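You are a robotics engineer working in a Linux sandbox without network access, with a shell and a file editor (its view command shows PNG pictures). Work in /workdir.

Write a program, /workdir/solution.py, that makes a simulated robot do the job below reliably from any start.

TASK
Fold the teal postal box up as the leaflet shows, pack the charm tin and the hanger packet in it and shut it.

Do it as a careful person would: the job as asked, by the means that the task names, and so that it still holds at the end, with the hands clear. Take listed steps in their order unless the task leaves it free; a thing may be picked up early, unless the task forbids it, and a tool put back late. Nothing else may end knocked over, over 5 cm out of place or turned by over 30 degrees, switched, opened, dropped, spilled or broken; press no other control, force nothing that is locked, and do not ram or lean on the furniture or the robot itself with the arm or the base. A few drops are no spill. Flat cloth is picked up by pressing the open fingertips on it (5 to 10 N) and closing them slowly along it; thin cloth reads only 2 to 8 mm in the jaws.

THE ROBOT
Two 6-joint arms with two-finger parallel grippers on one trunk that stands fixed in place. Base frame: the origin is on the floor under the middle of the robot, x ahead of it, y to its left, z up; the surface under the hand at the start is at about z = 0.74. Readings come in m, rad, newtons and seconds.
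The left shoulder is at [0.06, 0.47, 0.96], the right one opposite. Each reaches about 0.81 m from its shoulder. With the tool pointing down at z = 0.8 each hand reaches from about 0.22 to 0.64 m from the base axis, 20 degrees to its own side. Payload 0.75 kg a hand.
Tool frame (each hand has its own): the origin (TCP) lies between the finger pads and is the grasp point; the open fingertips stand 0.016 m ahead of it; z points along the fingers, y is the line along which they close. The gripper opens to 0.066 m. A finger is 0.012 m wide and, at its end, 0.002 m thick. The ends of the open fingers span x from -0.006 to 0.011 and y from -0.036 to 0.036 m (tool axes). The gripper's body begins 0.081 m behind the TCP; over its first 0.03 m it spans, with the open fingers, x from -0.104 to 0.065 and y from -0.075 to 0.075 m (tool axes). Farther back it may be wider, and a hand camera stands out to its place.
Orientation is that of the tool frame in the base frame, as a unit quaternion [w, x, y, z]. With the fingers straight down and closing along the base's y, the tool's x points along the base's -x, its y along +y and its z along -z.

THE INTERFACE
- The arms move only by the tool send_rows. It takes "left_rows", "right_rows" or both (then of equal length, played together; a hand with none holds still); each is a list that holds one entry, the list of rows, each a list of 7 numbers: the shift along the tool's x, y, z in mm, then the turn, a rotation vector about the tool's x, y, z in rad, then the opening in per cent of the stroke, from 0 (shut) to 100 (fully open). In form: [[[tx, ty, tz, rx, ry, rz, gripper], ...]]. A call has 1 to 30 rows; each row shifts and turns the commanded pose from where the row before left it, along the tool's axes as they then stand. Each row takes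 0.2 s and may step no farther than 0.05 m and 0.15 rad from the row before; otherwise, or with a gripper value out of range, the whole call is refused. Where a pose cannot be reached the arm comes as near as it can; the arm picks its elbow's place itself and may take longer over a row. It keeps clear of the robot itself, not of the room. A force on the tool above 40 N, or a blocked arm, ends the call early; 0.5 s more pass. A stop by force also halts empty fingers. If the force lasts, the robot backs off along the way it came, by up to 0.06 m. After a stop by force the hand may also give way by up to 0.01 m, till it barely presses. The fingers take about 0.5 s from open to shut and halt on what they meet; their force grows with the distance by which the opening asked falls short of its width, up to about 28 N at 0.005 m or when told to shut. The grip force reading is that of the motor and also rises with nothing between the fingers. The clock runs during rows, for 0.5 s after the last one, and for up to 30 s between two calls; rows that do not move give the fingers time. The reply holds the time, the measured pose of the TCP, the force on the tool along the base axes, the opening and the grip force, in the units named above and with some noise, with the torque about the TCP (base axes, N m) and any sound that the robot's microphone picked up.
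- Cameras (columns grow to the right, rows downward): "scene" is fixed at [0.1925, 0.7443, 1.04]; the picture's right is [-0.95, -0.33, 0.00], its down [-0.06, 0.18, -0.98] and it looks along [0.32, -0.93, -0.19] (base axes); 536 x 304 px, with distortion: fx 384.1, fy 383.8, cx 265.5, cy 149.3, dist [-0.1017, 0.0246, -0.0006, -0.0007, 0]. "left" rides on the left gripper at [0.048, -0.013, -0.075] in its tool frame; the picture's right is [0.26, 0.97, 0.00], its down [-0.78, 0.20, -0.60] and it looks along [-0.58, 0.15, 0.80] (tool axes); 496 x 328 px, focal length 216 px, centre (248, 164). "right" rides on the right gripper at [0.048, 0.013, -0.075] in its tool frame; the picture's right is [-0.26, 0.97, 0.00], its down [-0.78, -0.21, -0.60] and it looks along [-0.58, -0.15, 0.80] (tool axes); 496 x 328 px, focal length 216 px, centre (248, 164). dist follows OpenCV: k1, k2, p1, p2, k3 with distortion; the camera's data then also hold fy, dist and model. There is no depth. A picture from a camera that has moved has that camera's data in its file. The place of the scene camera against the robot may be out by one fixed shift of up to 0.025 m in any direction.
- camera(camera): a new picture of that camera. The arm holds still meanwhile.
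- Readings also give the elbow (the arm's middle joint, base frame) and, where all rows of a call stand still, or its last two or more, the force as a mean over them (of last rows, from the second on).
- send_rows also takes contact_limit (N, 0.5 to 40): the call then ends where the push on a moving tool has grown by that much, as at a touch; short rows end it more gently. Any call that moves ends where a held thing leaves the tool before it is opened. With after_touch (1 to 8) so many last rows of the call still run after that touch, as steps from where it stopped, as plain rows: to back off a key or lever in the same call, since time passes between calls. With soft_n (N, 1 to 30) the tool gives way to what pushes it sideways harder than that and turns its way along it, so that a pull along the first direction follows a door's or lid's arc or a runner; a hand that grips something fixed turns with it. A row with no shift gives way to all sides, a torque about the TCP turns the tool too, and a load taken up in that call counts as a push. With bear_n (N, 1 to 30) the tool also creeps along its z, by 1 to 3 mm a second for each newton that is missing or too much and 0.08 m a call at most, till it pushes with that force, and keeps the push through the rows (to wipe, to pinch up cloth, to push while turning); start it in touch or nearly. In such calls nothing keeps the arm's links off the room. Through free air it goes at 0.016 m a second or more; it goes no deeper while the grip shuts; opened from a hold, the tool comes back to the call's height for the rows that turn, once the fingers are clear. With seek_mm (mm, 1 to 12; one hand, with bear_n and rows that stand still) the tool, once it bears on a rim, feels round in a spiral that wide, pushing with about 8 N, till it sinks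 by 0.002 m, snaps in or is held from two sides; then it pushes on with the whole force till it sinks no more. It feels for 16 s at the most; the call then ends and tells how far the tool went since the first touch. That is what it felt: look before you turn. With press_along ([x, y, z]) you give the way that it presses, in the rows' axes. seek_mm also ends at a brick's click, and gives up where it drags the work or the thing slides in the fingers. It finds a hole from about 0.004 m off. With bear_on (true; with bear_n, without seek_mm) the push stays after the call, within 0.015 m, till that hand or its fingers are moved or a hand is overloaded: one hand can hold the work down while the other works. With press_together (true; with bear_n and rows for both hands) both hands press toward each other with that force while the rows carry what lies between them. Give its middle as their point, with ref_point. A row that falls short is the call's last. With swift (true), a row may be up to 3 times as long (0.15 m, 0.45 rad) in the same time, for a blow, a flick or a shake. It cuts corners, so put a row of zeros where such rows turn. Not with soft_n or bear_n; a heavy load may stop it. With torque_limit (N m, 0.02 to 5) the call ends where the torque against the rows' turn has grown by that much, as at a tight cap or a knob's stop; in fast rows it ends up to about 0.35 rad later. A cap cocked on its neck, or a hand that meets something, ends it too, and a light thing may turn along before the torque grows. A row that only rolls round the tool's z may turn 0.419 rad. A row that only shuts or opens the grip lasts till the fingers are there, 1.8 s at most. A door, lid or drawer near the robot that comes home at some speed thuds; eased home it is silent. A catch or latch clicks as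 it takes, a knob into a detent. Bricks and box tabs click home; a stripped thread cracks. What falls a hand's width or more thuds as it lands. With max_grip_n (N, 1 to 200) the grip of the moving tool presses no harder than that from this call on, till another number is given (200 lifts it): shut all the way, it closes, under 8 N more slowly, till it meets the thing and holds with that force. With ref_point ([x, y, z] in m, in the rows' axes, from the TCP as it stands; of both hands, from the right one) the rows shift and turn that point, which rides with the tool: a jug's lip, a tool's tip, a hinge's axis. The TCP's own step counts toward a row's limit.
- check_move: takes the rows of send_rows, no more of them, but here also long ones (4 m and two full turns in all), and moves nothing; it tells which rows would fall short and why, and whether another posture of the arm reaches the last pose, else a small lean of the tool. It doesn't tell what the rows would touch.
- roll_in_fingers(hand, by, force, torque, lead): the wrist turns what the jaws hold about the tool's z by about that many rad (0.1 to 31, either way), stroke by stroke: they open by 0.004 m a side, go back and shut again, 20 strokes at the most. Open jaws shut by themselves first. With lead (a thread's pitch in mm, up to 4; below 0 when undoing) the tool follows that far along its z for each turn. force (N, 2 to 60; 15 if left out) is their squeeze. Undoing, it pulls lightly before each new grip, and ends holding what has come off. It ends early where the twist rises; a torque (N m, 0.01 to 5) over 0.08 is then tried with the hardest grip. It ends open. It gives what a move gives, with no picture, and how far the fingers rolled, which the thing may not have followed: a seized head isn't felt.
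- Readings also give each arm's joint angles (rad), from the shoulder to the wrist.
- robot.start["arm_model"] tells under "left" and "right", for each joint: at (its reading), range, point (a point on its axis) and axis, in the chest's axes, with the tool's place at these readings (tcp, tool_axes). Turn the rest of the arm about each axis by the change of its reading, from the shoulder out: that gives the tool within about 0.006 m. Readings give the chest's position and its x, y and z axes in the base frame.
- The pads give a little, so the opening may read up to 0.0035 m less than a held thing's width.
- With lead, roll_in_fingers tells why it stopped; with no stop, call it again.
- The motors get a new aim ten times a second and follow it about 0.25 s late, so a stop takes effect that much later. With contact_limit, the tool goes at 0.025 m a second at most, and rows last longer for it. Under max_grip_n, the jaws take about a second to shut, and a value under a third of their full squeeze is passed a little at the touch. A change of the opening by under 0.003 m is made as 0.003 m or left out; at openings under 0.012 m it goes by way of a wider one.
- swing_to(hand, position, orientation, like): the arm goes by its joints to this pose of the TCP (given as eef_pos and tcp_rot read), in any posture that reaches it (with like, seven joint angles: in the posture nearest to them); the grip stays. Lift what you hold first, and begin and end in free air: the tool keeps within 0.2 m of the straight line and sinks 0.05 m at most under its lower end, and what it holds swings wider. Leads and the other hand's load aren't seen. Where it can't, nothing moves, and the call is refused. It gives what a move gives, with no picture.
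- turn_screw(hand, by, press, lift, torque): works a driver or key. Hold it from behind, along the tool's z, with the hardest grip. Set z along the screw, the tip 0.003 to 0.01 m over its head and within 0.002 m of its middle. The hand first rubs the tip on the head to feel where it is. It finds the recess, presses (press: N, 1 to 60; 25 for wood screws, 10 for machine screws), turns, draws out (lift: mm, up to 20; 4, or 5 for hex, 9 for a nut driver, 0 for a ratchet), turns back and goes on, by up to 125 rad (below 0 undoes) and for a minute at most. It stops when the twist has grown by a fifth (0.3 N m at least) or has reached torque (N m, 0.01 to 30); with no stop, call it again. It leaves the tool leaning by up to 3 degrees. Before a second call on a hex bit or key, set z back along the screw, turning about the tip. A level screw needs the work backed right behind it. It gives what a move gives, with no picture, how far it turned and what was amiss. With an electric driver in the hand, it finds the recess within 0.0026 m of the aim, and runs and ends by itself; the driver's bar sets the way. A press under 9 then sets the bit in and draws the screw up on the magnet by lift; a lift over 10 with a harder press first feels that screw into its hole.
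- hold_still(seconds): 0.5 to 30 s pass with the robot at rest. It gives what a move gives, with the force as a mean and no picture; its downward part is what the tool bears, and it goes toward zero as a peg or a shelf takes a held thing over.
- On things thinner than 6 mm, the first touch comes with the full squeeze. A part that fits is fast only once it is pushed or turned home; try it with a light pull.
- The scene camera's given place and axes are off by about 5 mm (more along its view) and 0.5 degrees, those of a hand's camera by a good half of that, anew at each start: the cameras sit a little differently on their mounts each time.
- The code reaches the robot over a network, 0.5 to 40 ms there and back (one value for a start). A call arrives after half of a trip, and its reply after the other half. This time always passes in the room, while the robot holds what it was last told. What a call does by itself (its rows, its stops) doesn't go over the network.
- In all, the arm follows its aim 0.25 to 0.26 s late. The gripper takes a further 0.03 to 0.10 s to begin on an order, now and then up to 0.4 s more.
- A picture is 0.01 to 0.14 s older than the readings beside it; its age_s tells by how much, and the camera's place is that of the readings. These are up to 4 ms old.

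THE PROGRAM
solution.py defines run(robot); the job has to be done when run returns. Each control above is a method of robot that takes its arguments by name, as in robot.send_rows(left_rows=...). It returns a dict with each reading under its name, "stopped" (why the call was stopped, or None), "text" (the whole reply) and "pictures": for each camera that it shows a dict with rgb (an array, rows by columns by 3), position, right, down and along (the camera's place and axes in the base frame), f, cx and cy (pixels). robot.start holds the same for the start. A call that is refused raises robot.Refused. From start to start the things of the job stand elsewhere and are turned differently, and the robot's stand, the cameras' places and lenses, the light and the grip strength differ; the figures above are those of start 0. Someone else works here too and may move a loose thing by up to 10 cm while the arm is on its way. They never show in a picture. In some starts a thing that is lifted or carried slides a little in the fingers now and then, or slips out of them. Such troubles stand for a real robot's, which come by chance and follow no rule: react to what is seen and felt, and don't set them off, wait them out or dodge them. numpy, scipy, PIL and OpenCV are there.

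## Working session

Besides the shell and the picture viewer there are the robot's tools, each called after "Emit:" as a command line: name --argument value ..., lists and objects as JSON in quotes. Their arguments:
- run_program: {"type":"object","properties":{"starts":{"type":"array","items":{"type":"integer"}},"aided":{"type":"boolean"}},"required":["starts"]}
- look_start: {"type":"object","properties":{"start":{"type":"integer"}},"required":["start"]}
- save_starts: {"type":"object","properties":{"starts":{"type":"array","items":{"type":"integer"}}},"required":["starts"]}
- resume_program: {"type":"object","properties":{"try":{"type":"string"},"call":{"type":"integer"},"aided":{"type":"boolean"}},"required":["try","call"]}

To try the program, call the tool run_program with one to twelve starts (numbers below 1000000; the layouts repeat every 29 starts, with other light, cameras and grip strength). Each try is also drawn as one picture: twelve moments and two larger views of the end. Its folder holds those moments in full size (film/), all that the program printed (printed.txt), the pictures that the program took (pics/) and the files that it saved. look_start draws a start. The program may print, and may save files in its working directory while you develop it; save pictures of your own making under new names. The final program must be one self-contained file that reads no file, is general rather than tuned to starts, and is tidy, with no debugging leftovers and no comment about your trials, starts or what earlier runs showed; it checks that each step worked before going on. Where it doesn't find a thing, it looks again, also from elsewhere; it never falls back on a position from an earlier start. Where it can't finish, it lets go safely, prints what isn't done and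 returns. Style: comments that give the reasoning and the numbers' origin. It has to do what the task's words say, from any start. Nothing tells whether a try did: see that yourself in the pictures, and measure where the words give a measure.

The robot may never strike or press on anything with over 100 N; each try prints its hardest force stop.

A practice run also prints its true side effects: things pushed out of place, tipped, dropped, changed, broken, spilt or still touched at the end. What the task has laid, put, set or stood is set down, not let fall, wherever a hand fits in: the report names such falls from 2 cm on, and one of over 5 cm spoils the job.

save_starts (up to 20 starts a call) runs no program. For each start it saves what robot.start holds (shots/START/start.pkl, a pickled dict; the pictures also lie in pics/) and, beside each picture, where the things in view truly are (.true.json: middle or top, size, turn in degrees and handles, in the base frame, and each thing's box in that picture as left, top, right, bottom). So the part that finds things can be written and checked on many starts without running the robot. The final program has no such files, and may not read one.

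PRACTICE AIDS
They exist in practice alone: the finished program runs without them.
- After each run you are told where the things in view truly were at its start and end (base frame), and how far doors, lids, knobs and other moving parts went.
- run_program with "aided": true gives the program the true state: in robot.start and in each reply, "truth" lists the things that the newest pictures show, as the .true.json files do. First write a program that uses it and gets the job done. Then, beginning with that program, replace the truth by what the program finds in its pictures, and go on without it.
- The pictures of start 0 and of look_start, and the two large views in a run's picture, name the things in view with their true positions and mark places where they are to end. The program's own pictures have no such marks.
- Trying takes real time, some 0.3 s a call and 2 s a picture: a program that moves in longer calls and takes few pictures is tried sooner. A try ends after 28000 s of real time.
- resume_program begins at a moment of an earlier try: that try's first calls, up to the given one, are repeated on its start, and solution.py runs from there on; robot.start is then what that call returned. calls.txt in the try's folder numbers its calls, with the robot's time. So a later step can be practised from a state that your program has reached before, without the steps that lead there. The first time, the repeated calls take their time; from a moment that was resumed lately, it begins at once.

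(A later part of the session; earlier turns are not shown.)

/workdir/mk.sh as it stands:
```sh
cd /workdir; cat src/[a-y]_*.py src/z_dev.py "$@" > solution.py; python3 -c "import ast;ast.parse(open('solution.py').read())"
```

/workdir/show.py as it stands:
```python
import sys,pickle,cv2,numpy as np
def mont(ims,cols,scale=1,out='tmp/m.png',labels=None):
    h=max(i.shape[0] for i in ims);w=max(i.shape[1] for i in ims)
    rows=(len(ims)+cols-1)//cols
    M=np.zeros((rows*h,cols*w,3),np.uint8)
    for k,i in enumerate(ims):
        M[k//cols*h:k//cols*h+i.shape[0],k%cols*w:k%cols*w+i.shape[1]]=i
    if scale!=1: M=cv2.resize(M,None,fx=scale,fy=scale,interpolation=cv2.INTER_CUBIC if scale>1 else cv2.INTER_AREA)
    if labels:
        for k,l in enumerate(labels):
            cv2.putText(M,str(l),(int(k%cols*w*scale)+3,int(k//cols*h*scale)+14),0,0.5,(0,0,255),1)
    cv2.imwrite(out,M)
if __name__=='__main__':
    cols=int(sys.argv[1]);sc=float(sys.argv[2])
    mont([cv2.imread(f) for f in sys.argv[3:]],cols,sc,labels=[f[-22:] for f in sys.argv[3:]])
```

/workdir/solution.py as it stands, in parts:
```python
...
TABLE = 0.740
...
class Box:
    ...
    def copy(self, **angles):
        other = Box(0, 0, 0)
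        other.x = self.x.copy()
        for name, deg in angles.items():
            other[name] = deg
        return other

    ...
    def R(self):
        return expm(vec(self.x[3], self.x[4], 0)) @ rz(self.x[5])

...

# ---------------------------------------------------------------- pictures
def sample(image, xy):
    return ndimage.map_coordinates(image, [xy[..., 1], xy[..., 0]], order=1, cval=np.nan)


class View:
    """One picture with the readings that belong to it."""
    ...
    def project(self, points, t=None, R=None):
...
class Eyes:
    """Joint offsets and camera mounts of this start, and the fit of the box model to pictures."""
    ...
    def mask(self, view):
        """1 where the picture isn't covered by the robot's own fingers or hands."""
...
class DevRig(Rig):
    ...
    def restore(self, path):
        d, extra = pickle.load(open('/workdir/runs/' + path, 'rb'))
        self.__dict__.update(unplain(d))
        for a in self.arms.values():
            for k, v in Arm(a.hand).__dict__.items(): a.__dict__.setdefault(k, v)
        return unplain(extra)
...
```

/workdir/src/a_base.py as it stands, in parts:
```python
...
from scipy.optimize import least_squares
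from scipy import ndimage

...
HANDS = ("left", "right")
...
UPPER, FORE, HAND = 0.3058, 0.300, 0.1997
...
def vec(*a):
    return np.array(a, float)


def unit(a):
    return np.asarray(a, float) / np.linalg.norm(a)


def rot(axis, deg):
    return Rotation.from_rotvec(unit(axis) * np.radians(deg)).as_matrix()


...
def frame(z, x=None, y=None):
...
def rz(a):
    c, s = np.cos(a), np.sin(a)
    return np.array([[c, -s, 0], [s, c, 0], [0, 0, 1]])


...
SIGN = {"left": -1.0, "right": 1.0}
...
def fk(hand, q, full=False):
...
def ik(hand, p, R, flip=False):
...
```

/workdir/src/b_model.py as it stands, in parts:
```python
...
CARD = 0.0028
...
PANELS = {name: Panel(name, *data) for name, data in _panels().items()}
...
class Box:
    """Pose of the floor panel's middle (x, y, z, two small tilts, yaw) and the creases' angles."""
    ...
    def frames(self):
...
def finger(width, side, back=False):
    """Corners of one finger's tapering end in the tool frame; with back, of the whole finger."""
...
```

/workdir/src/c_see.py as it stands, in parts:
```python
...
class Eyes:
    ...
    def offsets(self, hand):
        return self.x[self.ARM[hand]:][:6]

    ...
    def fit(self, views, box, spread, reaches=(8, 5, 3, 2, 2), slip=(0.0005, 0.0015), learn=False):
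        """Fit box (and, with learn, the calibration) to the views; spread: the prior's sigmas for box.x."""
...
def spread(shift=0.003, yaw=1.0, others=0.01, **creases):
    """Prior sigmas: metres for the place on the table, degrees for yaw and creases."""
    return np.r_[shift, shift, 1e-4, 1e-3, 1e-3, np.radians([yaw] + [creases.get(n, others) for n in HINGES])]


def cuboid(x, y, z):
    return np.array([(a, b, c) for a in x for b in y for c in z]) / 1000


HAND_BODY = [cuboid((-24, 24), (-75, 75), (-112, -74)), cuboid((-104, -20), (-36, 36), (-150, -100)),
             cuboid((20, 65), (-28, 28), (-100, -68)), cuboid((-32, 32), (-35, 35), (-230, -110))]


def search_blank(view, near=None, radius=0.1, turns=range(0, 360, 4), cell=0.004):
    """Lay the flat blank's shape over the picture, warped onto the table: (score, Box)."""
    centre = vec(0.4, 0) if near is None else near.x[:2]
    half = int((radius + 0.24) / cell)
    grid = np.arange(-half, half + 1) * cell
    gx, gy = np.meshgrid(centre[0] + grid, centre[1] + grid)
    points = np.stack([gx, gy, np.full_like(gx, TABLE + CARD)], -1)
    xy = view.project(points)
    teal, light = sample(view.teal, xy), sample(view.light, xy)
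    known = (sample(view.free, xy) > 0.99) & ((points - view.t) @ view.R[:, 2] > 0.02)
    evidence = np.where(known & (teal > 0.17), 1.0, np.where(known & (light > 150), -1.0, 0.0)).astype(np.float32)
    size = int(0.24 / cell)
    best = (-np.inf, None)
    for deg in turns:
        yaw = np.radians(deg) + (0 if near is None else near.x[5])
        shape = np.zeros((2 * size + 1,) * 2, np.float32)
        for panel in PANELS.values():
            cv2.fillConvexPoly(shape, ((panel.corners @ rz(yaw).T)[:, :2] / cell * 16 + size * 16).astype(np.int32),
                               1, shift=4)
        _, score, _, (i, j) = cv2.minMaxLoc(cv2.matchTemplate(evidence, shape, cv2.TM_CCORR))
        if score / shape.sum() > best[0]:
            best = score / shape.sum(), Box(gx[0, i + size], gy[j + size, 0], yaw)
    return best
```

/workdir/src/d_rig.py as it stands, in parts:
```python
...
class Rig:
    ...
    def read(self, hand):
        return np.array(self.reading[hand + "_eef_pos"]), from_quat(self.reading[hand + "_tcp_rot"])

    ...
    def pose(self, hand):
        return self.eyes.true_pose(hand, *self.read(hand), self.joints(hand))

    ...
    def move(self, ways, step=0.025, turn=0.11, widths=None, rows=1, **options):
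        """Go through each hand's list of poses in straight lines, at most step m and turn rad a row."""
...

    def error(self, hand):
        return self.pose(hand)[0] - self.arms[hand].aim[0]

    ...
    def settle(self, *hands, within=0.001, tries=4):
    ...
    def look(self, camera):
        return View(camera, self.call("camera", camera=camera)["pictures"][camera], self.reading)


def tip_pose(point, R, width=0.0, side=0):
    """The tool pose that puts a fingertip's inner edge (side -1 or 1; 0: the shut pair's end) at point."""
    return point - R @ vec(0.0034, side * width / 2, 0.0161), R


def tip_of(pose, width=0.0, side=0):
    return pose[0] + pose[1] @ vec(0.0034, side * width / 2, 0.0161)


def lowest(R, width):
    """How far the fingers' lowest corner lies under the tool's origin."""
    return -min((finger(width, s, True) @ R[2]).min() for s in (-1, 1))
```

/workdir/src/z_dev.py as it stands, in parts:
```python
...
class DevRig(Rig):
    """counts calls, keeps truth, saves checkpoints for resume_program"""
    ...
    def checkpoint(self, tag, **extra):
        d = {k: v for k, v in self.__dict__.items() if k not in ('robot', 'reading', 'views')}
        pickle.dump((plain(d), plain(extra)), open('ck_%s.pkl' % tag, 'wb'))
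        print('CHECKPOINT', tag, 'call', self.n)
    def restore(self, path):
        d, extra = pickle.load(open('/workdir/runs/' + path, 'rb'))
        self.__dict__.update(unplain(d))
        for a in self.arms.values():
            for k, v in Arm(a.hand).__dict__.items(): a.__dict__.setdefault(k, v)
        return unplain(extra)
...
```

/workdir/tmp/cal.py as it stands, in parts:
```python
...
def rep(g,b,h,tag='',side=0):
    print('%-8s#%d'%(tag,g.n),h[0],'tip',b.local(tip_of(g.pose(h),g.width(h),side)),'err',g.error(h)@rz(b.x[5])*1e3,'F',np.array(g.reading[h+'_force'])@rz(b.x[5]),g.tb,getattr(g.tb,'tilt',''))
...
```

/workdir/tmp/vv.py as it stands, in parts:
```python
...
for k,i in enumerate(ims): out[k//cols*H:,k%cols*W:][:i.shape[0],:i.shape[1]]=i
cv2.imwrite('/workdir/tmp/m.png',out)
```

```bash
cd /workdir; cat > tmp/top.py <<'EOF'
import sys,pickle; sys.path.insert(0,'/workdir')
from solution import *
cell=0.0035
xs=np.arange(0.9,0.05,-cell);ys=np.arange(0.55,-0.55,-cell)
gy,gx=np.meshgrid(ys,xs)
P=np.stack([gx,gy,np.full_like(gx,TABLE)],-1)
tiles=[]
for s in map(int,sys.argv[1:]):
    st=pickle.load(open(f'/workdir/shots/{s}/start.pkl','rb'))
    E=Eyes();im=np.zeros(gx.shape+(3,),'u1')
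    for cam in ('left','right','scene'):
        v=View(cam,st['pictures'][cam],st);E.mask(v)
        xy=v.project(P).astype('f4');ok=(sample(v.free,xy)>0.99)&((P-v.t)@v.R[:,2]>0.02)
        w=cv2.remap(v.rgb[...,::-1].copy(),xy[...,0],xy[...,1],cv2.INTER_LINEAR)
        ok&=(w.sum(-1)>170)|(im.sum(-1)==0)
        im[ok]=w[ok]
    px=lambda x,y:(int((0.55-y)/cell),int((0.9-x)/cell))
    for x in (0.2,0.4,0.6,0.8): cv2.line(im,px(x,.55),px(x,-.55),(255,255,0),1)
    for y in (-0.4,-0.2,0,0.2,0.4): cv2.line(im,px(.9,y),px(.05,y),(255,255,0),1)
    cv2.putText(im,str(s),(2,18),0,0.7,(0,0,255),2);tiles.append(cv2.copyMakeBorder(im,1,1,1,1,0))
while len(tiles)%4: tiles.append(tiles[0]*0)
cv2.imwrite('/workdir/tmp/m.png',np.vstack([np.hstack(tiles[i:i+4]) for i in range(0,len(tiles),4)]))
EOF
python3 tmp/top.py $(seq 0 15); cp tmp/m.png tmp/m1.png; python3 tmp/top.py $(seq 16 28)
```

```text
(no output)
```

View /workdir/tmp/m1.png

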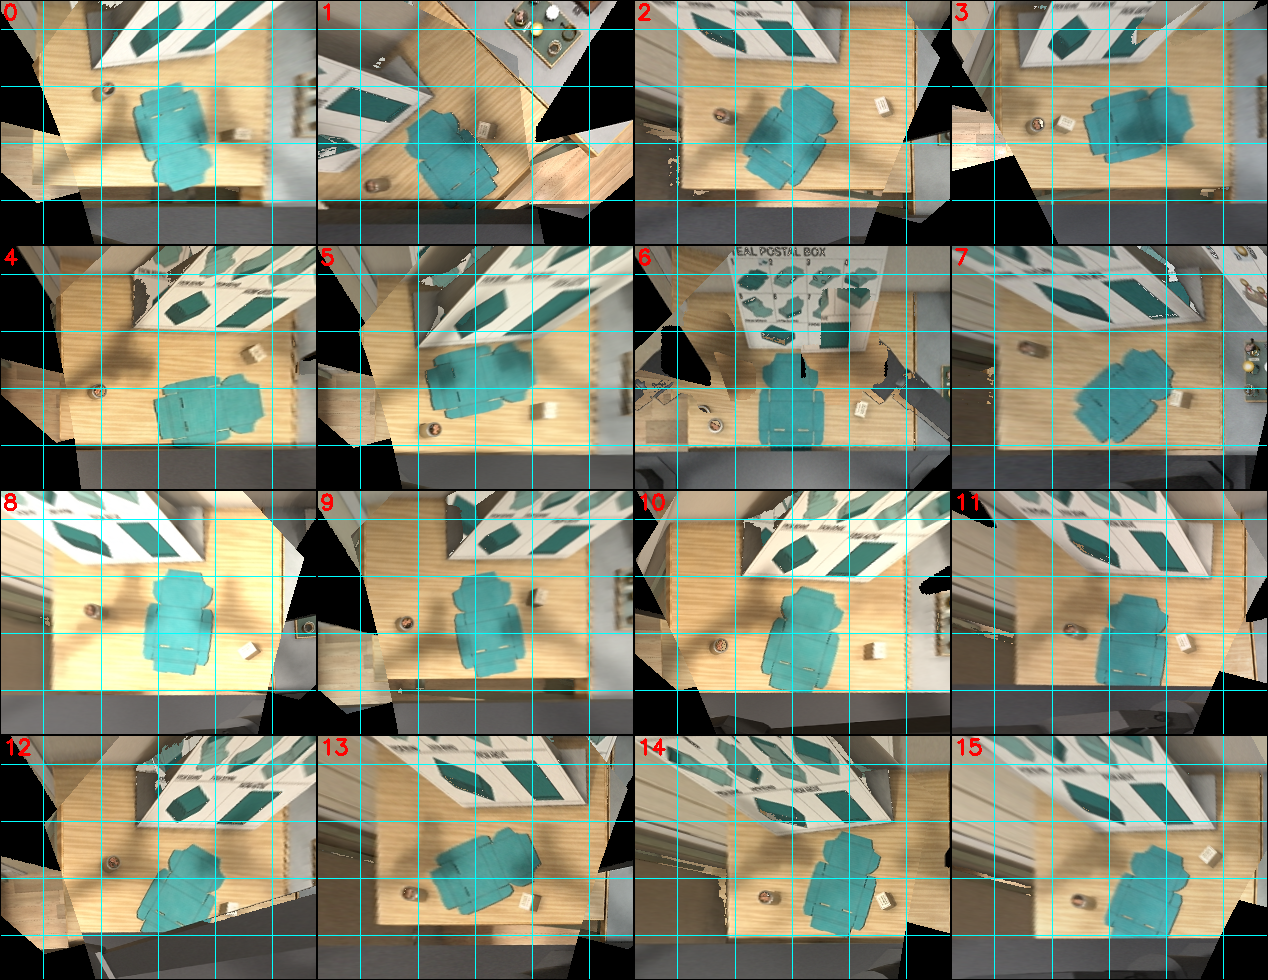

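View /workdir/tmp/m.png

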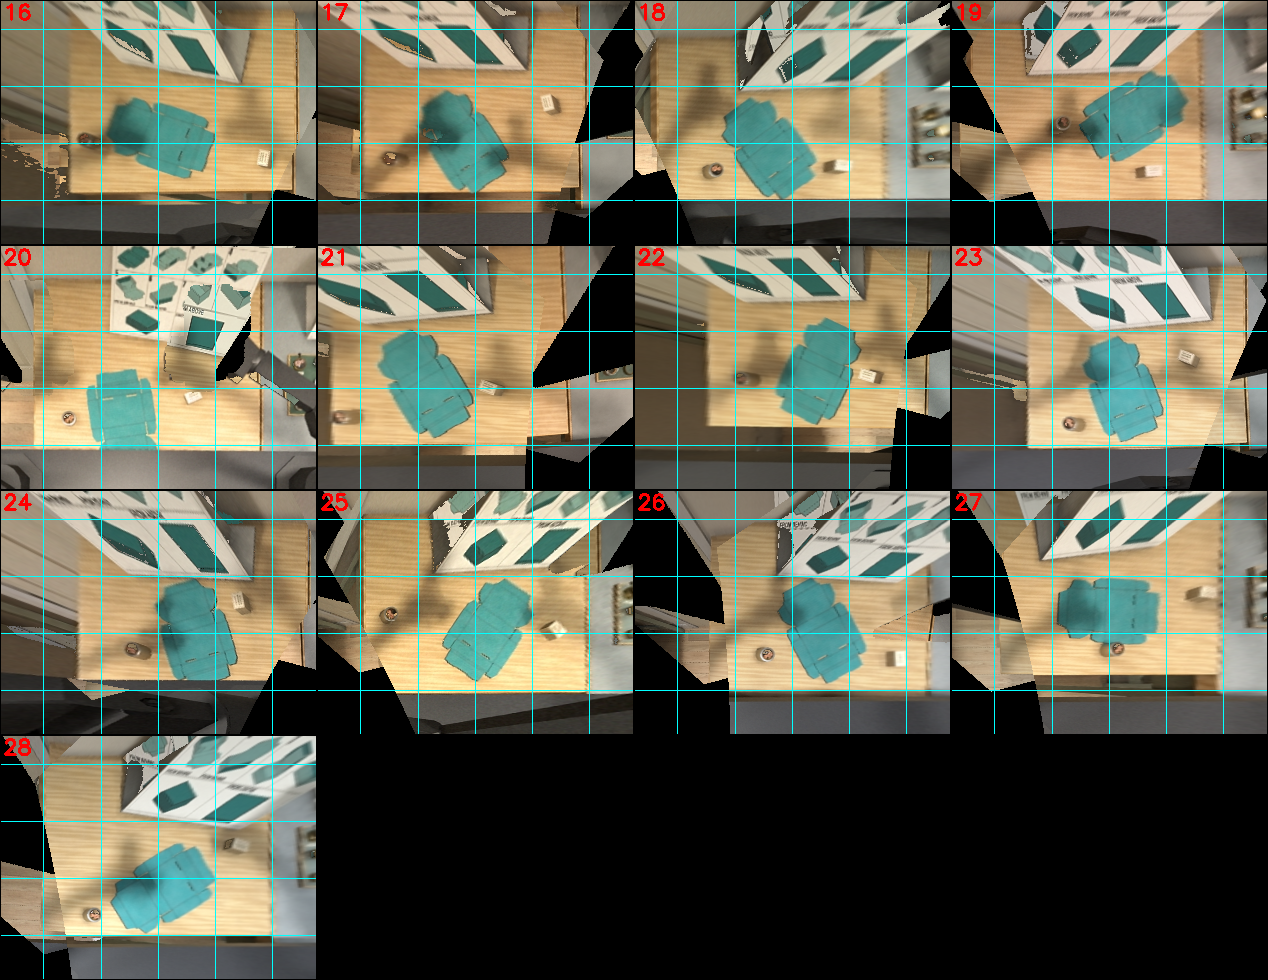

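```bash
cd /workdir; python3 show.py 3 0.8 shots/12/pics/000_scene.png shots/25/pics/000_scene.png shots/24/pics/000_scene.png shots/1/pics/000_scene.png shots/6/pics/000_scene.png shots/20/pics/000_scene.png shots/4/pics/000_scene.png shots/11/pics/000_scene.png shots/22/pics/000_scene.png; python3 - <<'EOF'
import pickle
for s in (12,25,24,1,6,20,4,11,22):
    st=pickle.load(open(f'/workdir/shots/{s}/start.pkl','rb'));print(s,st['pictures']['scene']['position'],st['chest position'],st['chest axes'][0])
EOF
```

```text
12 [0.064  0.6612 1.2269] [-0.0, -0.0001, 0.9599] [1.0, 0.0, 0.0]
25 [0.1065 0.7083 1.1975] [-0.0, -0.0, 0.9599] [1.0, 0.0004, 0.0]
24 [ 0.0602 -0.8021  1.0743] [-0.0001, 0.0002, 0.9599] [1.0, 0.0, 0.0]
1 [ 0.3926 -0.6434  1.0891] [0.0001, -0.0003, 0.9598] [1.0, 0.0, 0.0]
6 [ 0.1218 -0.0882  1.684 ] [-0.0001, -0.0003, 0.96] [1.0, 0.0, 0.0]
20 [0.0364 0.1265 1.6726] [0.0002, -0.0001, 0.9599] [1.0, 0.0004, 0.0]
4 [0.2121 0.6902 1.1954] [0.0, 0.0001, 0.9599] [1.0, 0.0, 0.0]
11 [ 0.0784 -0.7961  1.1406] [-0.0, -0.0002, 0.9602] [1.0, 0.0004, 0.0]
22 [ 0.3244 -0.8059  1.0809] [-0.0001, 0.0, 0.9599] [1.0, 0.0004, 0.0]
```

View /workdir/tmp/m.png

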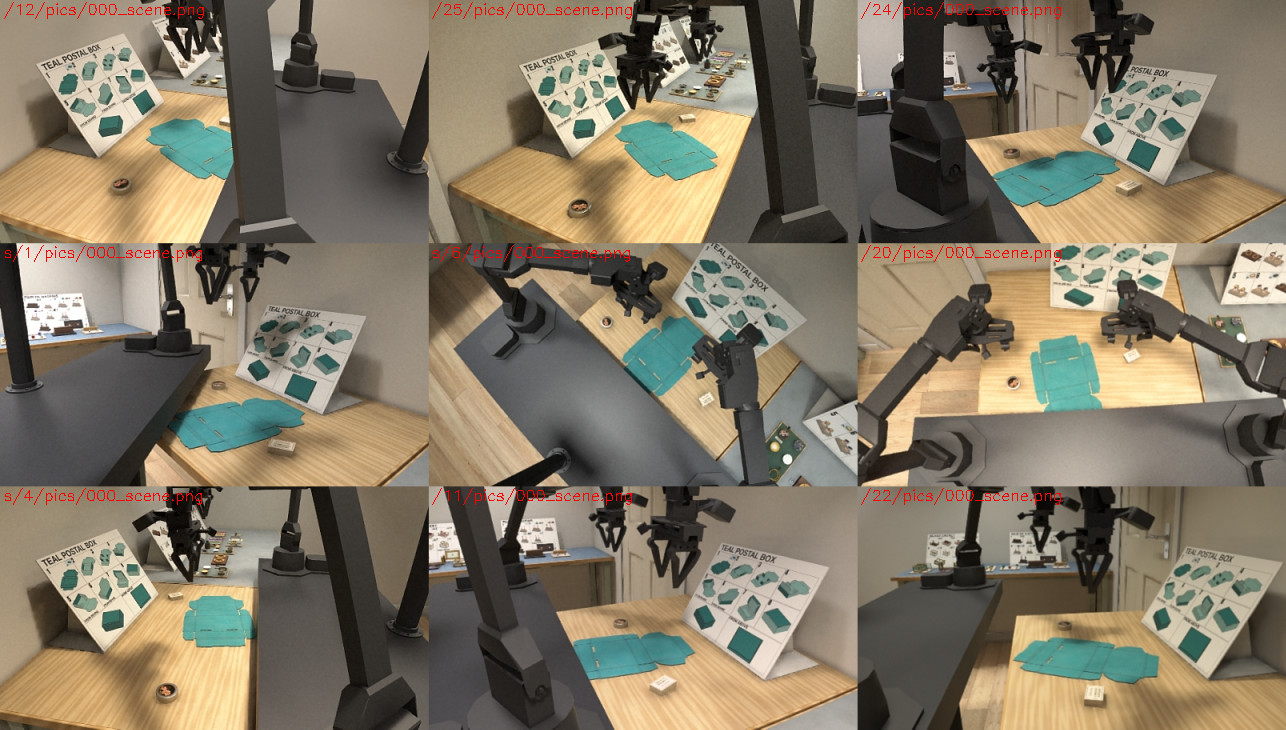

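```bash
cd /workdir
python3 - <<'EOF'
s=open('/workdir/src/c_see.py').read()
a=s.index('def cuboid');b=s.index('def search_blank')
s=s[:a]+s[b:]
open('/workdir/src/c_see.py','w').write(s)
s=open('/workdir/src/b_model.py').read()
s+='''

def cuboid(x, y, z):
    return np.array([(a, b, c) for a in x for b in y for c in z]) / 1000


HAND_BODY = [cuboid((-24, 24), (-75, 75), (-112, -74)), cuboid((-104, -20), (-30, 30), (-150, -100)),
             cuboid((20, 65), (-28, 28), (-100, -68)), cuboid((-32, 32), (-35, 35), (-230, -110))]


def skin(corners, step=0.012):
    """Points all over a block whose eight corners are listed as cuboid lists them."""
    block = corners.reshape(2, 2, 2, 3)
    counts = [int(np.linalg.norm(np.diff(block, axis=k), axis=-1).max() / step) + 2 for k in range(3)]
    s = np.stack(np.meshgrid(*(np.linspace(0, 1, n) for n in counts)), -1).reshape(-1, 3)
    s = s[((s == 0) | (s == 1)).any(1)]
    return np.einsum("ni,nj,nk,ijkc->nc", *(np.column_stack([1 - t, t]) for t in s.T), block)


BODY_SKIN = np.vstack([skin(part) for part in HAND_BODY])


def finger_skin(width, sides=(-1, 1), step=0.006):
    return np.vstack([skin(finger(width, s, True)[k:k + 8], step if k == 0 else 0.012) for s in sides for k in (0, 4, 8)])
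'''
open('/workdir/src/b_model.py','w').write(s)
s=open('/workdir/src/d_rig.py').read()
s=s.replace('''    def error(self, hand):''','''    def route(self, hand, pose):
        """Poses along the straight line in joint space, which stays clear of the wrist's singular stretch."""
        start, end = self.arms[hand].q + self.eyes.offsets(hand), ik(hand, *pose)[0]
        count = int(np.abs(end - start).max() / 0.25) + 2
        return [fk(hand, start + (end - start) * (k + 1) / count) for k in range(count)]

    def travel(self, poses, widths=None):
        routes = {h: self.route(h, pose) for h, pose in poses.items()}
        count = max(len(r) for r in routes.values())
        return self.move({h: r + r[-1:] * (count - len(r)) for h, r in routes.items()}, 0.035, 0.12, widths)

    def error(self, hand):''')
open('/workdir/src/d_rig.py','w').write(s)
EOF
cat > src/e_room.py <<'EOF'


# ---------------------------------------------------------------- room to move
LIMITS = np.array([[-3.05, -1.82, 0.035, -3.05, 0.0, -3.05], [3.05, 1.22, 3.1, 3.05, 2.2, 3.05]])
STAND = 0.165, 0.835


def hand_points(pose, width):
    return pose[0] + np.vstack([BODY_SKIN, finger_skin(width)]) @ pose[1].T


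def gap_to_box(points, box):
    gaps = []
    for name, (R, t) in box.frames().items():
        panel, q = PANELS[name], (points - t) @ R
        aside = (q @ panel.normals.T - (panel.normals * panel.corners).sum(1)).max(1)
        gaps.append(np.hypot(np.maximum(aside, 0), q[:, 2]).min() - CARD / 2)
    return min(gaps)


def gap_to_stand(points):
    return np.maximum(points[:, 0] - STAND[0], points[:, 2] - STAND[1]).min()


def joint_margin(hand, pose):
    """Least distance of a joint from its end in rad; a nearly stretched arm counts as one at its end."""
    q, reach = ik(hand, *pose)
    return min((q - LIMITS[0]).min(), (LIMITS[1] - q).min(), (UPPER + FORE - reach) * 10)
EOF
sed -i 's/^from scipy import ndimage/from scipy import ndimage\nfrom scipy.spatial import cKDTree/' src/a_base.py
cat > src/f_job.py <<'EOF'


# ---------------------------------------------------------------- the job
class Job:
    def __init__(self, rig):
        self.rig = rig
        self.box = None

    def orient(self, yaw):
        """Fix which arm works at the lid and which at the front; everything after this is mirror-symmetric."""
        self.flip = 1 if np.cos(yaw) > 0 else -1
        self.lid_hand, self.front_hand = HANDS[::self.flip]
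        self.far, self.near = "RL"[::self.flip]

    def at(self, a, v, w):
        return self.box.at(self.flip * a, v, w)

    def dir(self, a, v, w=0):
        return self.box.dir(self.flip * a, v, w)

    def local(self, p):
        return self.box.local(p) * [self.flip, 1, 1]

    def stance(self, lean_a, lean_v, camera):
        """Fingers down, the wrist leaning by these degrees along a and v, the camera facing this way (a, v)."""
        return frame(-self.dir(np.tan(np.radians(lean_a)), np.tan(np.radians(lean_v)), 1), x=self.dir(*camera))

    def press(self, hand, point, R, width, force):
        """Come down on point, feel its true height and bear on it."""
        rig, arm = self.rig, self.rig.arms[hand]
        drop = lowest(R, width) - lowest_of_tip(R)
        rig.move({hand: tip_pose(point + Z * (drop + 0.005), R)}, 0.012, widths={hand: width})
        rig.settle(hand, tries=1)
        arm.push = -Z * 8
        rig.move({hand: tip_pose(point + Z * drop, R)}, 0.003)
        arm.push = -Z * force
        rig.move({hand: (arm.aim[0] + Z * rig.error(hand)[2], R)}, rows=2)

    def release(self, hand, rise=0.03):
        arm = self.rig.arms[hand]
        arm.push = np.zeros(3)
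        self.rig.move({hand: (arm.aim[0] + Z * 0.004, arm.aim[1])}, rows=2)
        self.rig.move({hand: (arm.aim[0] + Z * rise, arm.aim[1])})
EOF
cat >> src/d_rig.py <<'EOF'


def lowest_of_tip(R):
    return -(R @ vec(0.0034, 0, 0.0161))[2]
EOF
cat > tmp/e.py <<'EOF'
def run(robot):
    g=DevRig(robot)
    b=g.restore('008_start10/ck_cal.pkl')['b']
    j=Job(g);j.box=b
    h='left';arm=g.arms[h]
    R=frame(-Z,x=rot(Z,100)@X*-1) if 0 else frame(-Z,x=vec(-0.5,-0.5,0))
    p=b.at(0,10,2.8)
    g.travel({h:tip_pose(p+Z*0.05,R)},{h:0.066})
    j.press(h,p,R,0.066,10);rep(g,b,h)
    p0,R0=arm.aim
    for k in range(1,7):
        g.move({h:(p0+vec(0.04,0.05,0)*k/6,rot(Z,-74*k/6)@R0)},0.004,0.05);g.look(h);rep(g,b,h)
    g.move({h:(p0+vec(0.04,0.09,0),rot(Z,-74)@R0)},0.004,0.05);g.look(h);rep(g,b,h)
    j.release(h);g.look(h);rep(g,b,h)
EOF
sh mk.sh tmp/cal.py tmp/e.py
```

```text
(no output)
```

Emit:
resume_program --try "008_start10" --call 36 --aided true

```text
start 10: the program ran to its end; ended at 75 s after 22 calls; force stops 0; side effects: none; picture: runs/017_start10/film.png
truly, at the start (base frame, m): teal postal box middle [0.332, -0.012, 0.741], turned -106.0 degrees; charm tin middle [0.35, 0.272, 0.748], turned -37.0 degrees; teal postal box inside top [0.333, -0.012, 0.743], turned -106.0 degrees; hanger packet middle [0.331, -0.245, 0.748], turned -1.0 degrees; teal postal box left side middle [0.358, 0.081, 0.741], turned to 0.0 degrees (shut 90.0, open 0.0); teal postal box left front ear middle [0.285, 0.101, 0.741], turned to -0.0 degrees (shut 90.0, open 0.0); teal postal box right back ear middle [0.376, -0.124, 0.741], turned to 0.0 degrees (shut 90.0, open 0.0); teal postal box left back ear middle [0.428, 0.061, 0.741],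 turned to 0.0 degrees (shut 90.0, open 0.0); teal postal box right lid wing middle [0.448, -0.133, 0.741], turned to 0.0 degrees (shut 90.0, open 0.0); teal postal box front wall middle [0.261, 0.008, 0.741], turned to -0.0 degrees (shut 90.0, open 0.0); teal postal box right side middle [0.306, -0.104, 0.741], turned to 0.0 degrees (shut 90.0, open 0.0); teal postal box wall top middle [0.239, 0.014, 0.741], turned to -0.0 degrees (shut 90.0, open 0.0); teal postal box inner wall middle [0.217, 0.02, 0.741], turned to 0.0 degrees (shut 90.0, open 0.0); teal postal box back wall middle [0.403, -0.032, 0.741], turned to -0.0 degrees (shut 90.0, open 0.0); teal postal box lid middle [0.469, -0.05, 0.741], turned to -0.0 degrees (shut 90.0, open 0.0); teal postal box left lid wing middle [0.494, 0.032, 0.741], turned to 0.0 degrees (shut 90.0, open 0.0)
truly, at the end (base frame, m): teal postal box middle [0.373, 0.062, 0.742], turned -121.0 degrees; charm tin middle [0.35, 0.272, 0.748], turned -37.0 degrees; teal postal box inside top [0.375, 0.061, 0.743], turned -121.0 degrees; hanger packet middle [0.331, -0.245, 0.748], turned -1.0 degrees; teal postal box left side middle [0.422, 0.144, 0.742], turned to 0.0 degrees (shut 90.0, open 0.0); teal postal box back wall middle [0.437, 0.024, 0.742], turned to 0.0 degrees (shut 90.0, open 0.0); teal postal box front wall middle [0.31, 0.099, 0.742], turned to 0.0 degrees (shut 90.0, open 0.0); teal postal box wall top middle [0.29, 0.111, 0.742], turned to -0.0 degrees (shut 90.0, open 0.0); teal postal box left back ear middle [0.485, 0.107, 0.742], turned to 0.0 degrees (shut 90.0, open 0.0); teal postal box left front ear middle [0.358, 0.182, 0.742], turned to 0.0 degrees (shut 90.0, open 0.0); teal postal box right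 side middle [0.324, -0.021, 0.742], turned to 0.0 degrees (shut 90.0, open 0.0); teal postal box inner wall middle [0.271, 0.123, 0.742], turned to -0.0 degrees (shut 90.0, open 0.0); teal postal box right back ear middle [0.387, -0.058, 0.742], turned to 0.0 degrees (shut 90.0, open 0.0); teal postal box right front ear middle [0.26, 0.018, 0.742], turned to 0.0 degrees (shut 90.0, open 0.0); teal postal box lid middle [0.495, -0.011, 0.742], turned to 0.0 degrees (shut 90.0, open 0.0); teal postal box left lid wing middle [0.541, 0.062, 0.742], turned to 0.0 degrees (shut 90.0, open 0.0)
truly, parts that move: teal postal box left side turns from 90 (shut) to 0 (open) degrees: 0 at the start, 0 to 0 on the way, 0 at the end; teal postal box left front ear turns from 90 (shut) to 0 (open) degrees: -0 at the start, -0 to -0 on the way, 0 at the end; teal postal box right back ear turns from 90 (shut) to 0 (open) degrees: 0 at the start, 0 to 0 on the way, 0 at the end; teal postal box left back ear turns from 90 (shut) to 0 (open) degrees: 0 at the start, 0 to 0 on the way, 0 at the end; teal postal box right lid wing turns from 90 (shut) to 0 (open) degrees: 0 at the start, 0 to 0 on the way, 0 at the end; teal postal box front wall turns from 90 (shut) to 0 (open) degrees: -0 at the start, -0 to -0 on the way, 0 at the end; teal postal box right side turns from 90 (shut) to 0 (open) degrees: 0 at the start, 0 to 0 on the way, 0 at the end; teal postal box wall top turns from 90 (shut) to 0 (open) degrees: -0 at the start, -0 to -0 on the way, -0 at the end
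        #41 l tip [-0.3  9.8  4.7] err [-0.3 -0.2  0. ] F [8.4 8.9 6.8] (0.3320 -0.0120 -106.0)  0
        #43 l tip [-4.4  9.2  5. ] err [ 5.7 -4.3  0.3] F [16.4 13.8  5.2] (0.3320 -0.0110 -106.0)  0
        #45 l tip [-9.6  6.6  4.6] err [ 10.9 -10.5  -0.1] F [14.7  9.6  4.6] (0.3340 -0.0050 -107.0)  0
        #47 l tip [-18.    8.4   4.9] err [ 13.  -12.4   0.2] F [14.5 10.4  5. ] (0.3410 0.0010 -110.0)  0
        #49 l tip [-26.6  11.    5.1] err [ 14.8 -13.8   0.4] F [14.4  7.6  6.6] (0.3490 0.0070 -112.0)  0
        #51 l tip [-38.8  15.1   5. ] err [ 13.3 -13.7   0.3] F [11.   6.7  6.9] (0.3600 0.0140 -114.0)  0
        #53 l tip [-47.3  17.6   5.1] err [ 15.3 -15.4   0.4] F [13.   6.7  7.6] (0.3660 0.0180 -115.0)  0
        #55 l tip [-92.4  15.4   4.9] err [ 8.8 -7.1  0.3] F [11.8 10.6  4.6] (0.3720 0.0600 -120.0)  0
        #58 l tip [-102.3   22.1   34.8] err [-1.1 -0.4 -3.8] F [-0.2  0.3 -7. ] (0.3730 0.0620 -121.0)  0
```

```bash
cd /workdir
cat >> src/f_job.py <<'EOF'

    def observe(self, cameras, shift=0.004, yaw=1.5, **creases):
        views = [self.rig.look(c) for c in cameras]
        self.box = self.rig.eyes.fit(views, self.box, spread(shift, yaw, **creases), reaches=(16, 10, 6, 4, 2, 2))
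        return self.box

    def slide(self, goal, places):
        """Drag the blank to the pose goal, each hand bearing on its place (a, v) of it."""
        rig, start = self.rig, self.box
        turns = {h: frame(vec(0.1, SIGN[h] * 0.5, -1), x=vec(-1, -SIGN[h], 0)) for h in places}
        rig.travel({h: tip_pose(self.at(*av, 60), turns[h]) for h, av in places.items()}, dict.fromkeys(places, 0.0))
        for h, av in places.items():
            self.press(h, self.at(*av, 2.8), turns[h], 0.0, 7)
        tips = {h: start.local(tip_of(rig.pose(h))) for h in places}
        change = goal.x[:6] - start.x[:6]
        change[5] = (change[5] + np.pi) % (2 * np.pi) - np.pi
        count = int(max(np.linalg.norm(change[:2]) / 0.03, abs(change[5]) / 0.2)) + 1
        for k in range(count):
            self.box = start.copy()
            self.box.x[:6] += change * (k + 1) / count
            ways = {h: tip_pose(self.box.at(*tips[h]), turns[h]) for h in places}
            for h in places:
                rig.arms[h].push = -Z * 7 + unit(ways[h][0] - rig.arms[h].aim[0]) * 3
            rig.move(ways, 0.006)
            self.note("slide")
        ends = {h: tip_of(rig.pose(h)) for h in places}
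        if len(places) == 2:
            was, now = (self.box.at(*tips["left"]) - self.box.at(*tips["right"])), ends["left"] - ends["right"]
            self.box.x[5] += np.arcsin(np.cross(unit(was), unit(now))[2])
        self.box.x[:2] += np.mean([ends[h] - self.box.at(*tips[h]) for h in places], 0)[:2]
        for h in places:
            rig.arms[h].aim = rig.pose(h)[0], turns[h]
            self.release(h, 0.09)

    def note(self, tag):
        pass
EOF
cat >> src/z_dev.py <<'EOF'
class DevJob(Job):
    def note(self, tag, hands=HANDS):
        g = self.rig; out = '%-7s#%d' % (tag, g.n)
        for h in hands:
            f = np.array(g.reading[h + '_force']); A = rz(self.box.x[5]) * [self.flip, 1, 1]
            out += ' %s %s e%s F%s' % ('F' if h == self.front_hand else 'L', self.local(tip_of(g.pose(h))), g.error(h) @ A * 1e3, (f @ A).round().astype(int))
        print(out)
    def observe(self, cameras, *a, **k):
        b = Job.observe(self, cameras, *a, **k)
        print('  seen #%d' % self.rig.n, b, 'm%.2f' % b.match, '| true', self.rig.tb, getattr(self.rig.tb, 'tilt', ''))
        return b
    def peek(self, tag, cams=('scene',)):
        for c in cams: self.rig.look(c)
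        print('  %s #%d true' % (tag, self.rig.n), self.rig.tb, getattr(self.rig.tb, 'tilt', ''))
    def save(self, tag):
        self.rig.checkpoint(tag, **{k: v for k, v in self.__dict__.items() if k != 'rig'})
def resume(robot, path):
    g = DevRig(robot); j = DevJob(g); j.__dict__.update(g.restore(path))
    return g, j
EOF
cat > tmp/e.py <<'EOF'
def run(robot):
    g,j=resume(robot,'008_start10/ck_cal.pkl')
    j.box=j.__dict__.pop('b');j.orient(np.pi)
    j.slide(Box(0.385,0.04,np.pi),{j.front_hand:(0,-75),j.lid_hand:(0,140)})
    print(j.box)
    j.observe(['left','right','scene'],0.01,3)
    j.save('slid')
EOF
sh mk.sh tmp/cal.py tmp/e.py
```

```text
(no output)
```

Emit:
resume_program --try "008_start10" --call 36 --aided true

```text
start 10: the program ran to its end; ended at 81 s after 23 calls; force stops 0; side effects: none; picture: runs/018_start10/film.png
truly, at the start (base frame, m): teal postal box middle [0.332, -0.012, 0.741], turned -106.0 degrees; charm tin middle [0.35, 0.272, 0.748], turned -37.0 degrees; teal postal box inside top [0.333, -0.012, 0.743], turned -106.0 degrees; hanger packet middle [0.331, -0.245, 0.748], turned -1.0 degrees; teal postal box left side middle [0.358, 0.081, 0.741], turned to 0.0 degrees (shut 90.0, open 0.0); teal postal box left front ear middle [0.285, 0.101, 0.741], turned to -0.0 degrees (shut 90.0, open 0.0); teal postal box right back ear middle [0.376, -0.124, 0.741], turned to 0.0 degrees (shut 90.0, open 0.0); teal postal box left back ear middle [0.428, 0.061, 0.741], turned to 0.0 degrees (shut 90.0, open 0.0); teal postal box right lid wing middle [0.448, -0.133, 0.741], turned to 0.0 degrees (shut 90.0, open 0.0); teal postal box front wall middle [0.261, 0.008, 0.741], turned to -0.0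 degrees (shut 90.0, open 0.0); teal postal box right side middle [0.306, -0.104, 0.741], turned to 0.0 degrees (shut 90.0, open 0.0); teal postal box wall top middle [0.239, 0.014, 0.741], turned to -0.0 degrees (shut 90.0, open 0.0); teal postal box inner wall middle [0.217, 0.02, 0.741], turned to 0.0 degrees (shut 90.0, open 0.0); teal postal box back wall middle [0.403, -0.032, 0.741], turned to -0.0 degrees (shut 90.0, open 0.0); teal postal box lid middle [0.469, -0.05, 0.741], turned to -0.0 degrees (shut 90.0, open 0.0); teal postal box left lid wing middle [0.494, 0.032, 0.741], turned to 0.0 degrees (shut 90.0, open 0.0)
truly, at the end (base frame, m): teal postal box middle [0.357, 0.027, 0.742], turned -158.0 degrees; charm tin middle [0.35, 0.272, 0.748], turned -37.0 degrees; teal postal box inside top [0.358, 0.026, 0.743], turned -158.0 degrees; hanger packet middle [0.331, -0.245, 0.748], turned -1.0 degrees; teal postal box lid middle [0.41, -0.105, 0.741], turned to 0.0 degrees (shut 90.0, open 0.0); teal postal box left front ear middle [0.419, 0.132, 0.742], turned to 0.0 degrees (shut 90.0, open 0.0); teal postal box front wall middle [0.33, 0.096, 0.741], turned to 0.0 degrees (shut 90.0, open 0.0); teal postal box wall top middle [0.322, 0.117, 0.742], turned to 0.1 degrees (shut 90.0, open 0.0); teal postal box back wall middle [0.384, -0.041, 0.742], turned to -0.0 degrees (shut 90.0, open 0.0); teal postal box right lid wing middle [0.331, -0.139, 0.742], turned to 0.1 degrees (shut 90.0, open 0.0); teal postal box inner wall middle [0.313, 0.138, 0.742], turned to -0.0 degrees (shut 90.0, open 0.0); teal postal box lid flap middle [0.433, -0.165, 0.742], turned to 0.0 degrees (shut 90.0, open 0.0); teal postal box left side middle [0.447,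 0.063, 0.742], turned to 0.0 degrees (shut 90.0, open 0.0); teal postal box right back ear middle [0.295, -0.076, 0.742], turned to 0.0 degrees (shut 90.0, open 0.0); teal postal box left lid wing middle [0.49, -0.075, 0.742], turned to 0.1 degrees (shut 90.0, open 0.0); teal postal box left back ear middle [0.473, -0.005, 0.742], turned to 0.0 degrees (shut 90.0, open 0.0)
truly, parts that move: teal postal box left side turns from 90 (shut) to 0 (open) degrees: 0 at the start, 0 to 0 on the way, 0 at the end; teal postal box left front ear turns from 90 (shut) to 0 (open) degrees: -0 at the start, -0 to -0 on the way, 0 at the end; teal postal box right back ear turns from 90 (shut) to 0 (open) degrees: 0 at the start, 0 to 0 on the way, 0 at the end; teal postal box left back ear turns from 90 (shut) to 0 (open) degrees: 0 at the start, 0 to 0 on the way, 0 at the end; teal postal box right lid wing turns from 90 (shut) to 0 (open) degrees: 0 at the start, 0 to 0.1 on the way, 0.1 at the end; teal postal box front wall turns from 90 (shut) to 0 (open) degrees: -0 at the start, -0 to -0 on the way, 0 at the end; teal postal box right side turns from 90 (shut) to 0 (open) degrees: 0 at the start, 0 to 0 on the way, 0 at the end; teal postal box wall top turns from 90 (shut) to 0 (open) degrees: -0 at the start, -0 to 0.1 on the way, 0.1 at the end
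slide  #46 F [ -2.4 -75.8   6.4] e[-2.  -1.6  0.2] F[-8  8 -2] L [  1.2 138.9   6.2] e[ 0.1 -2.3 -0. ] F[16  4  3]
slide  #47 F [ -3.3 -75.7   6.7] e[-2.8 -1.6  0.4] F[-6  8 -1] L [  0.6 139.3   5.8] e[-0.4 -1.8 -0.4] F[16  3  1]
slide  #48 F [ -2.3 -75.1   6.5] e[-1.9 -1.   0.3] F[-5  9 -3] L [ -0.  140.1   5.9] e[-1.  -1.  -0.3] F[10  0  0]
slide  #49 F [  1.3 -74.8   6.8] e[ 1.7 -0.7  0.5] F[-1  6 -1] L [ -0.2 142.    6. ] e[-1.3  0.8 -0.1] F[14 -2  0]
slide  #50 F [ -7.5 -72.5   6.5] e[-7.   1.6  0.3] F[-7 -7 10] L [  1.1 144.2   6.1] e[-0.   3.1 -0.1] F[14 -2  0]
slide  #51 F [ -7.6 -69.9   6.8] e[-7.   4.2  0.6] F[-9 -7 10] L [  2.2 145.6   6.1] e[ 1.1  4.5 -0.1] F[12 -4  0]
slide  #52 F [ -6.3 -69.3   6.8] e[-5.7  4.8  0.5] F[-11  -5  12] L [  5.1 144.9   6.3] e[3.9 3.9 0.1] F[11 -4  1]
(0.3826 0.0356 -177.4) 
  seen #59 (0.3677 0.0280 -170.4)  m0.19 | true (0.3570 0.0270 -158.0)  0
CHECKPOINT slid call 59
```

```bash
cd /workdir
cat > tmp/e.py <<'EOF'
def refind(j):
    g=j.rig;v=g.look('scene');g.eyes.mask(v)
    s,b=search_blank(v,j.box,0.04,range(-24,25,3));j.box=b
    j.observe(['left','right','scene'],0.01,3)
def run(robot):
    g,j=resume(robot,'018_start10/ck_slid.pkl')
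    refind(j)
    j.slide(Box(0.385,0.04,np.pi),{j.front_hand:(-95,-72),j.lid_hand:(87,150)})
    print(j.box)
    refind(j)
    j.save('slid')
EOF
sh mk.sh tmp/cal.py tmp/e.py
```

```text
(no output)
```

Emit:
resume_program --try "018_start10" --call 59 --aided true

```text
start 10: the program ran to its end; ended at 98 s after 22 calls; force stops 0; side effects: none; picture: runs/019_start10/film.png
truly, at the start (base frame, m): teal postal box middle [0.332, -0.012, 0.741], turned -106.0 degrees; charm tin middle [0.35, 0.272, 0.748], turned -37.0 degrees; teal postal box inside top [0.333, -0.012, 0.743], turned -106.0 degrees; hanger packet middle [0.331, -0.245, 0.748], turned -1.0 degrees; teal postal box left side middle [0.358, 0.081, 0.741], turned to 0.0 degrees (shut 90.0, open 0.0); teal postal box left front ear middle [0.285, 0.101, 0.741], turned to -0.0 degrees (shut 90.0, open 0.0); teal postal box right back ear middle [0.376, -0.124, 0.741], turned to 0.0 degrees (shut 90.0, open 0.0); teal postal box left back ear middle [0.428, 0.061, 0.741], turned to 0.0 degrees (shut 90.0, open 0.0); teal postal box right lid wing middle [0.448, -0.133, 0.741], turned to 0.0 degrees (shut 90.0, open 0.0); teal postal box front wall middle [0.261, 0.008, 0.741], turned to -0.0 degrees (shut 90.0, open 0.0); teal postal box right side middle [0.306, -0.104, 0.741], turned to 0.0 degrees (shut 90.0, open 0.0); teal postal box wall top middle [0.239, 0.014, 0.741], turned to -0.0 degrees (shut 90.0, open 0.0); teal postal box inner wall middle [0.217, 0.02, 0.741], turned to 0.0 degrees (shut 90.0, open 0.0); teal postal box back wall middle [0.403, -0.032, 0.741], turned to -0.0 degrees (shut 90.0, open 0.0); teal postal box lid middle [0.469, -0.05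, 0.741], turned to -0.0 degrees (shut 90.0, open 0.0); teal postal box left lid wing middle [0.494, 0.032, 0.741], turned to 0.0 degrees (shut 90.0, open 0.0)
truly, at the end (base frame, m): teal postal box middle [0.344, 0.012, 0.742], turned -164.0 degrees; charm tin middle [0.35, 0.272, 0.748], turned -37.0 degrees; teal postal box inside top [0.345, 0.011, 0.743], turned -164.0 degrees; hanger packet middle [0.331, -0.245, 0.748], turned -1.0 degrees; teal postal box left lid wing middle [0.467, -0.103, 0.742], turned to 0.0 degrees (shut 90.0, open 0.0); teal postal box inner wall middle [0.311, 0.127, 0.742], turned to -0.0 degrees (shut 90.0, open 0.0); teal postal box wall top middle [0.318, 0.105, 0.742], turned to 0.1 degrees (shut 90.0, open 0.0); teal postal box left back ear middle [0.457, -0.031, 0.742], turned to 0.0 degrees (shut 90.0, open 0.0); teal postal box front wall middle [0.324, 0.083, 0.741], turned to 0.0 degrees (shut 90.0, open 0.0); teal postal box lid middle [0.384, -0.125, 0.741], turned to 0.0 degrees (shut 90.0, open 0.0); teal postal box right front ear middle [0.231, 0.058, 0.742], turned to 0.0 degrees (shut 90.0, open 0.0); teal postal box back wall middle [0.365, -0.059, 0.742], turned to -0.0 degrees (shut 90.0, open 0.0); teal postal box left front ear middle [0.416, 0.111, 0.742], turned to 0.0 degrees (shut 90.0, open 0.0); teal postal box left side middle [0.437, 0.039, 0.742], turned to 0.0 degrees (shut 90.0, open 0.0); teal postal box right side middle [0.252, -0.014, 0.742], turned to 0.0 degrees (shut 90.0, open 0.0); teal postal box right lid wing middle [0.302, -0.151, 0.742], turned to 0.1 degrees (shut 90.0, open 0.0)
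truly, parts that move: teal postal box left side turns from 90 (shut) to 0 (open) degrees: 0 at the start, 0 to 0 on the way, 0 at the end; teal postal box left front ear turns from 90 (shut) to 0 (open) degrees: -0 at the start, -0 to -0 on the way, 0 at the end; teal postal box right back ear turns from 90 (shut) to 0 (open) degrees: 0 at the start, 0 to 0 on the way, 0 at the end; teal postal box left back ear turns from 90 (shut) to 0 (open) degrees: 0 at the start, 0 to 0 on the way, 0 at the end; teal postal box right lid wing turns from 90 (shut) to 0 (open) degrees: 0 at the start, 0 to 0.1 on the way, 0.1 at the end; teal postal box front wall turns from 90 (shut) to 0 (open) degrees: -0 at the start, -0 to -0 on the way, 0 at the end; teal postal box right side turns from 90 (shut) to 0 (open) degrees: 0 at the start, 0 to 0 on the way, 0 at the end; teal postal box wall top turns from 90 (shut) to 0 (open) degrees: -0 at the start, -0 to 0.1 on the way, 0.1 at the end
  seen #63 (0.3594 0.0252 -158.4)  m0.97 | true (0.3570 0.0270 -158.0)  0
  #65 ["left hand out of reach, approached as far as the arm can: row 4 (row 4: the arm would meet the robot's body; short by 0.007 m and 0.0 rad)"]
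  #66 ["left hand out of reach, approached as far as the arm can: row 1 (row 1: the arm would meet the robot's body; short by 0.016 m and 0.017 rad)"]
  #67 ["left hand out of reach, approached as far as the arm can: row 1 (row 1: the arm would meet the robot's body; short by 0.01 m and 0.017 rad)"]
slide  #72 F [-92.3 -82.4  16.9] e[ 2.7 -8.7 -9.5] F[ 3  9 -8] L [ 85.  149.1   5.9] e[-1.4 -1.2  0.1] F[14 -8  3]
slide  #73 F [-93.5 -82.5  17.9] e[ 1.6 -8.9 -8.5] F[ 5  8 -8] L [ 85.7 149.5   6.2] e[-0.7 -0.6  0.4] F[13 -9  2]
(0.3864 0.0448 -181.4) 
  seen #81 (0.3461 0.0097 -164.1)  m0.92 | true (0.3440 0.0120 -164.0)  0
CHECKPOINT slid call 81
```

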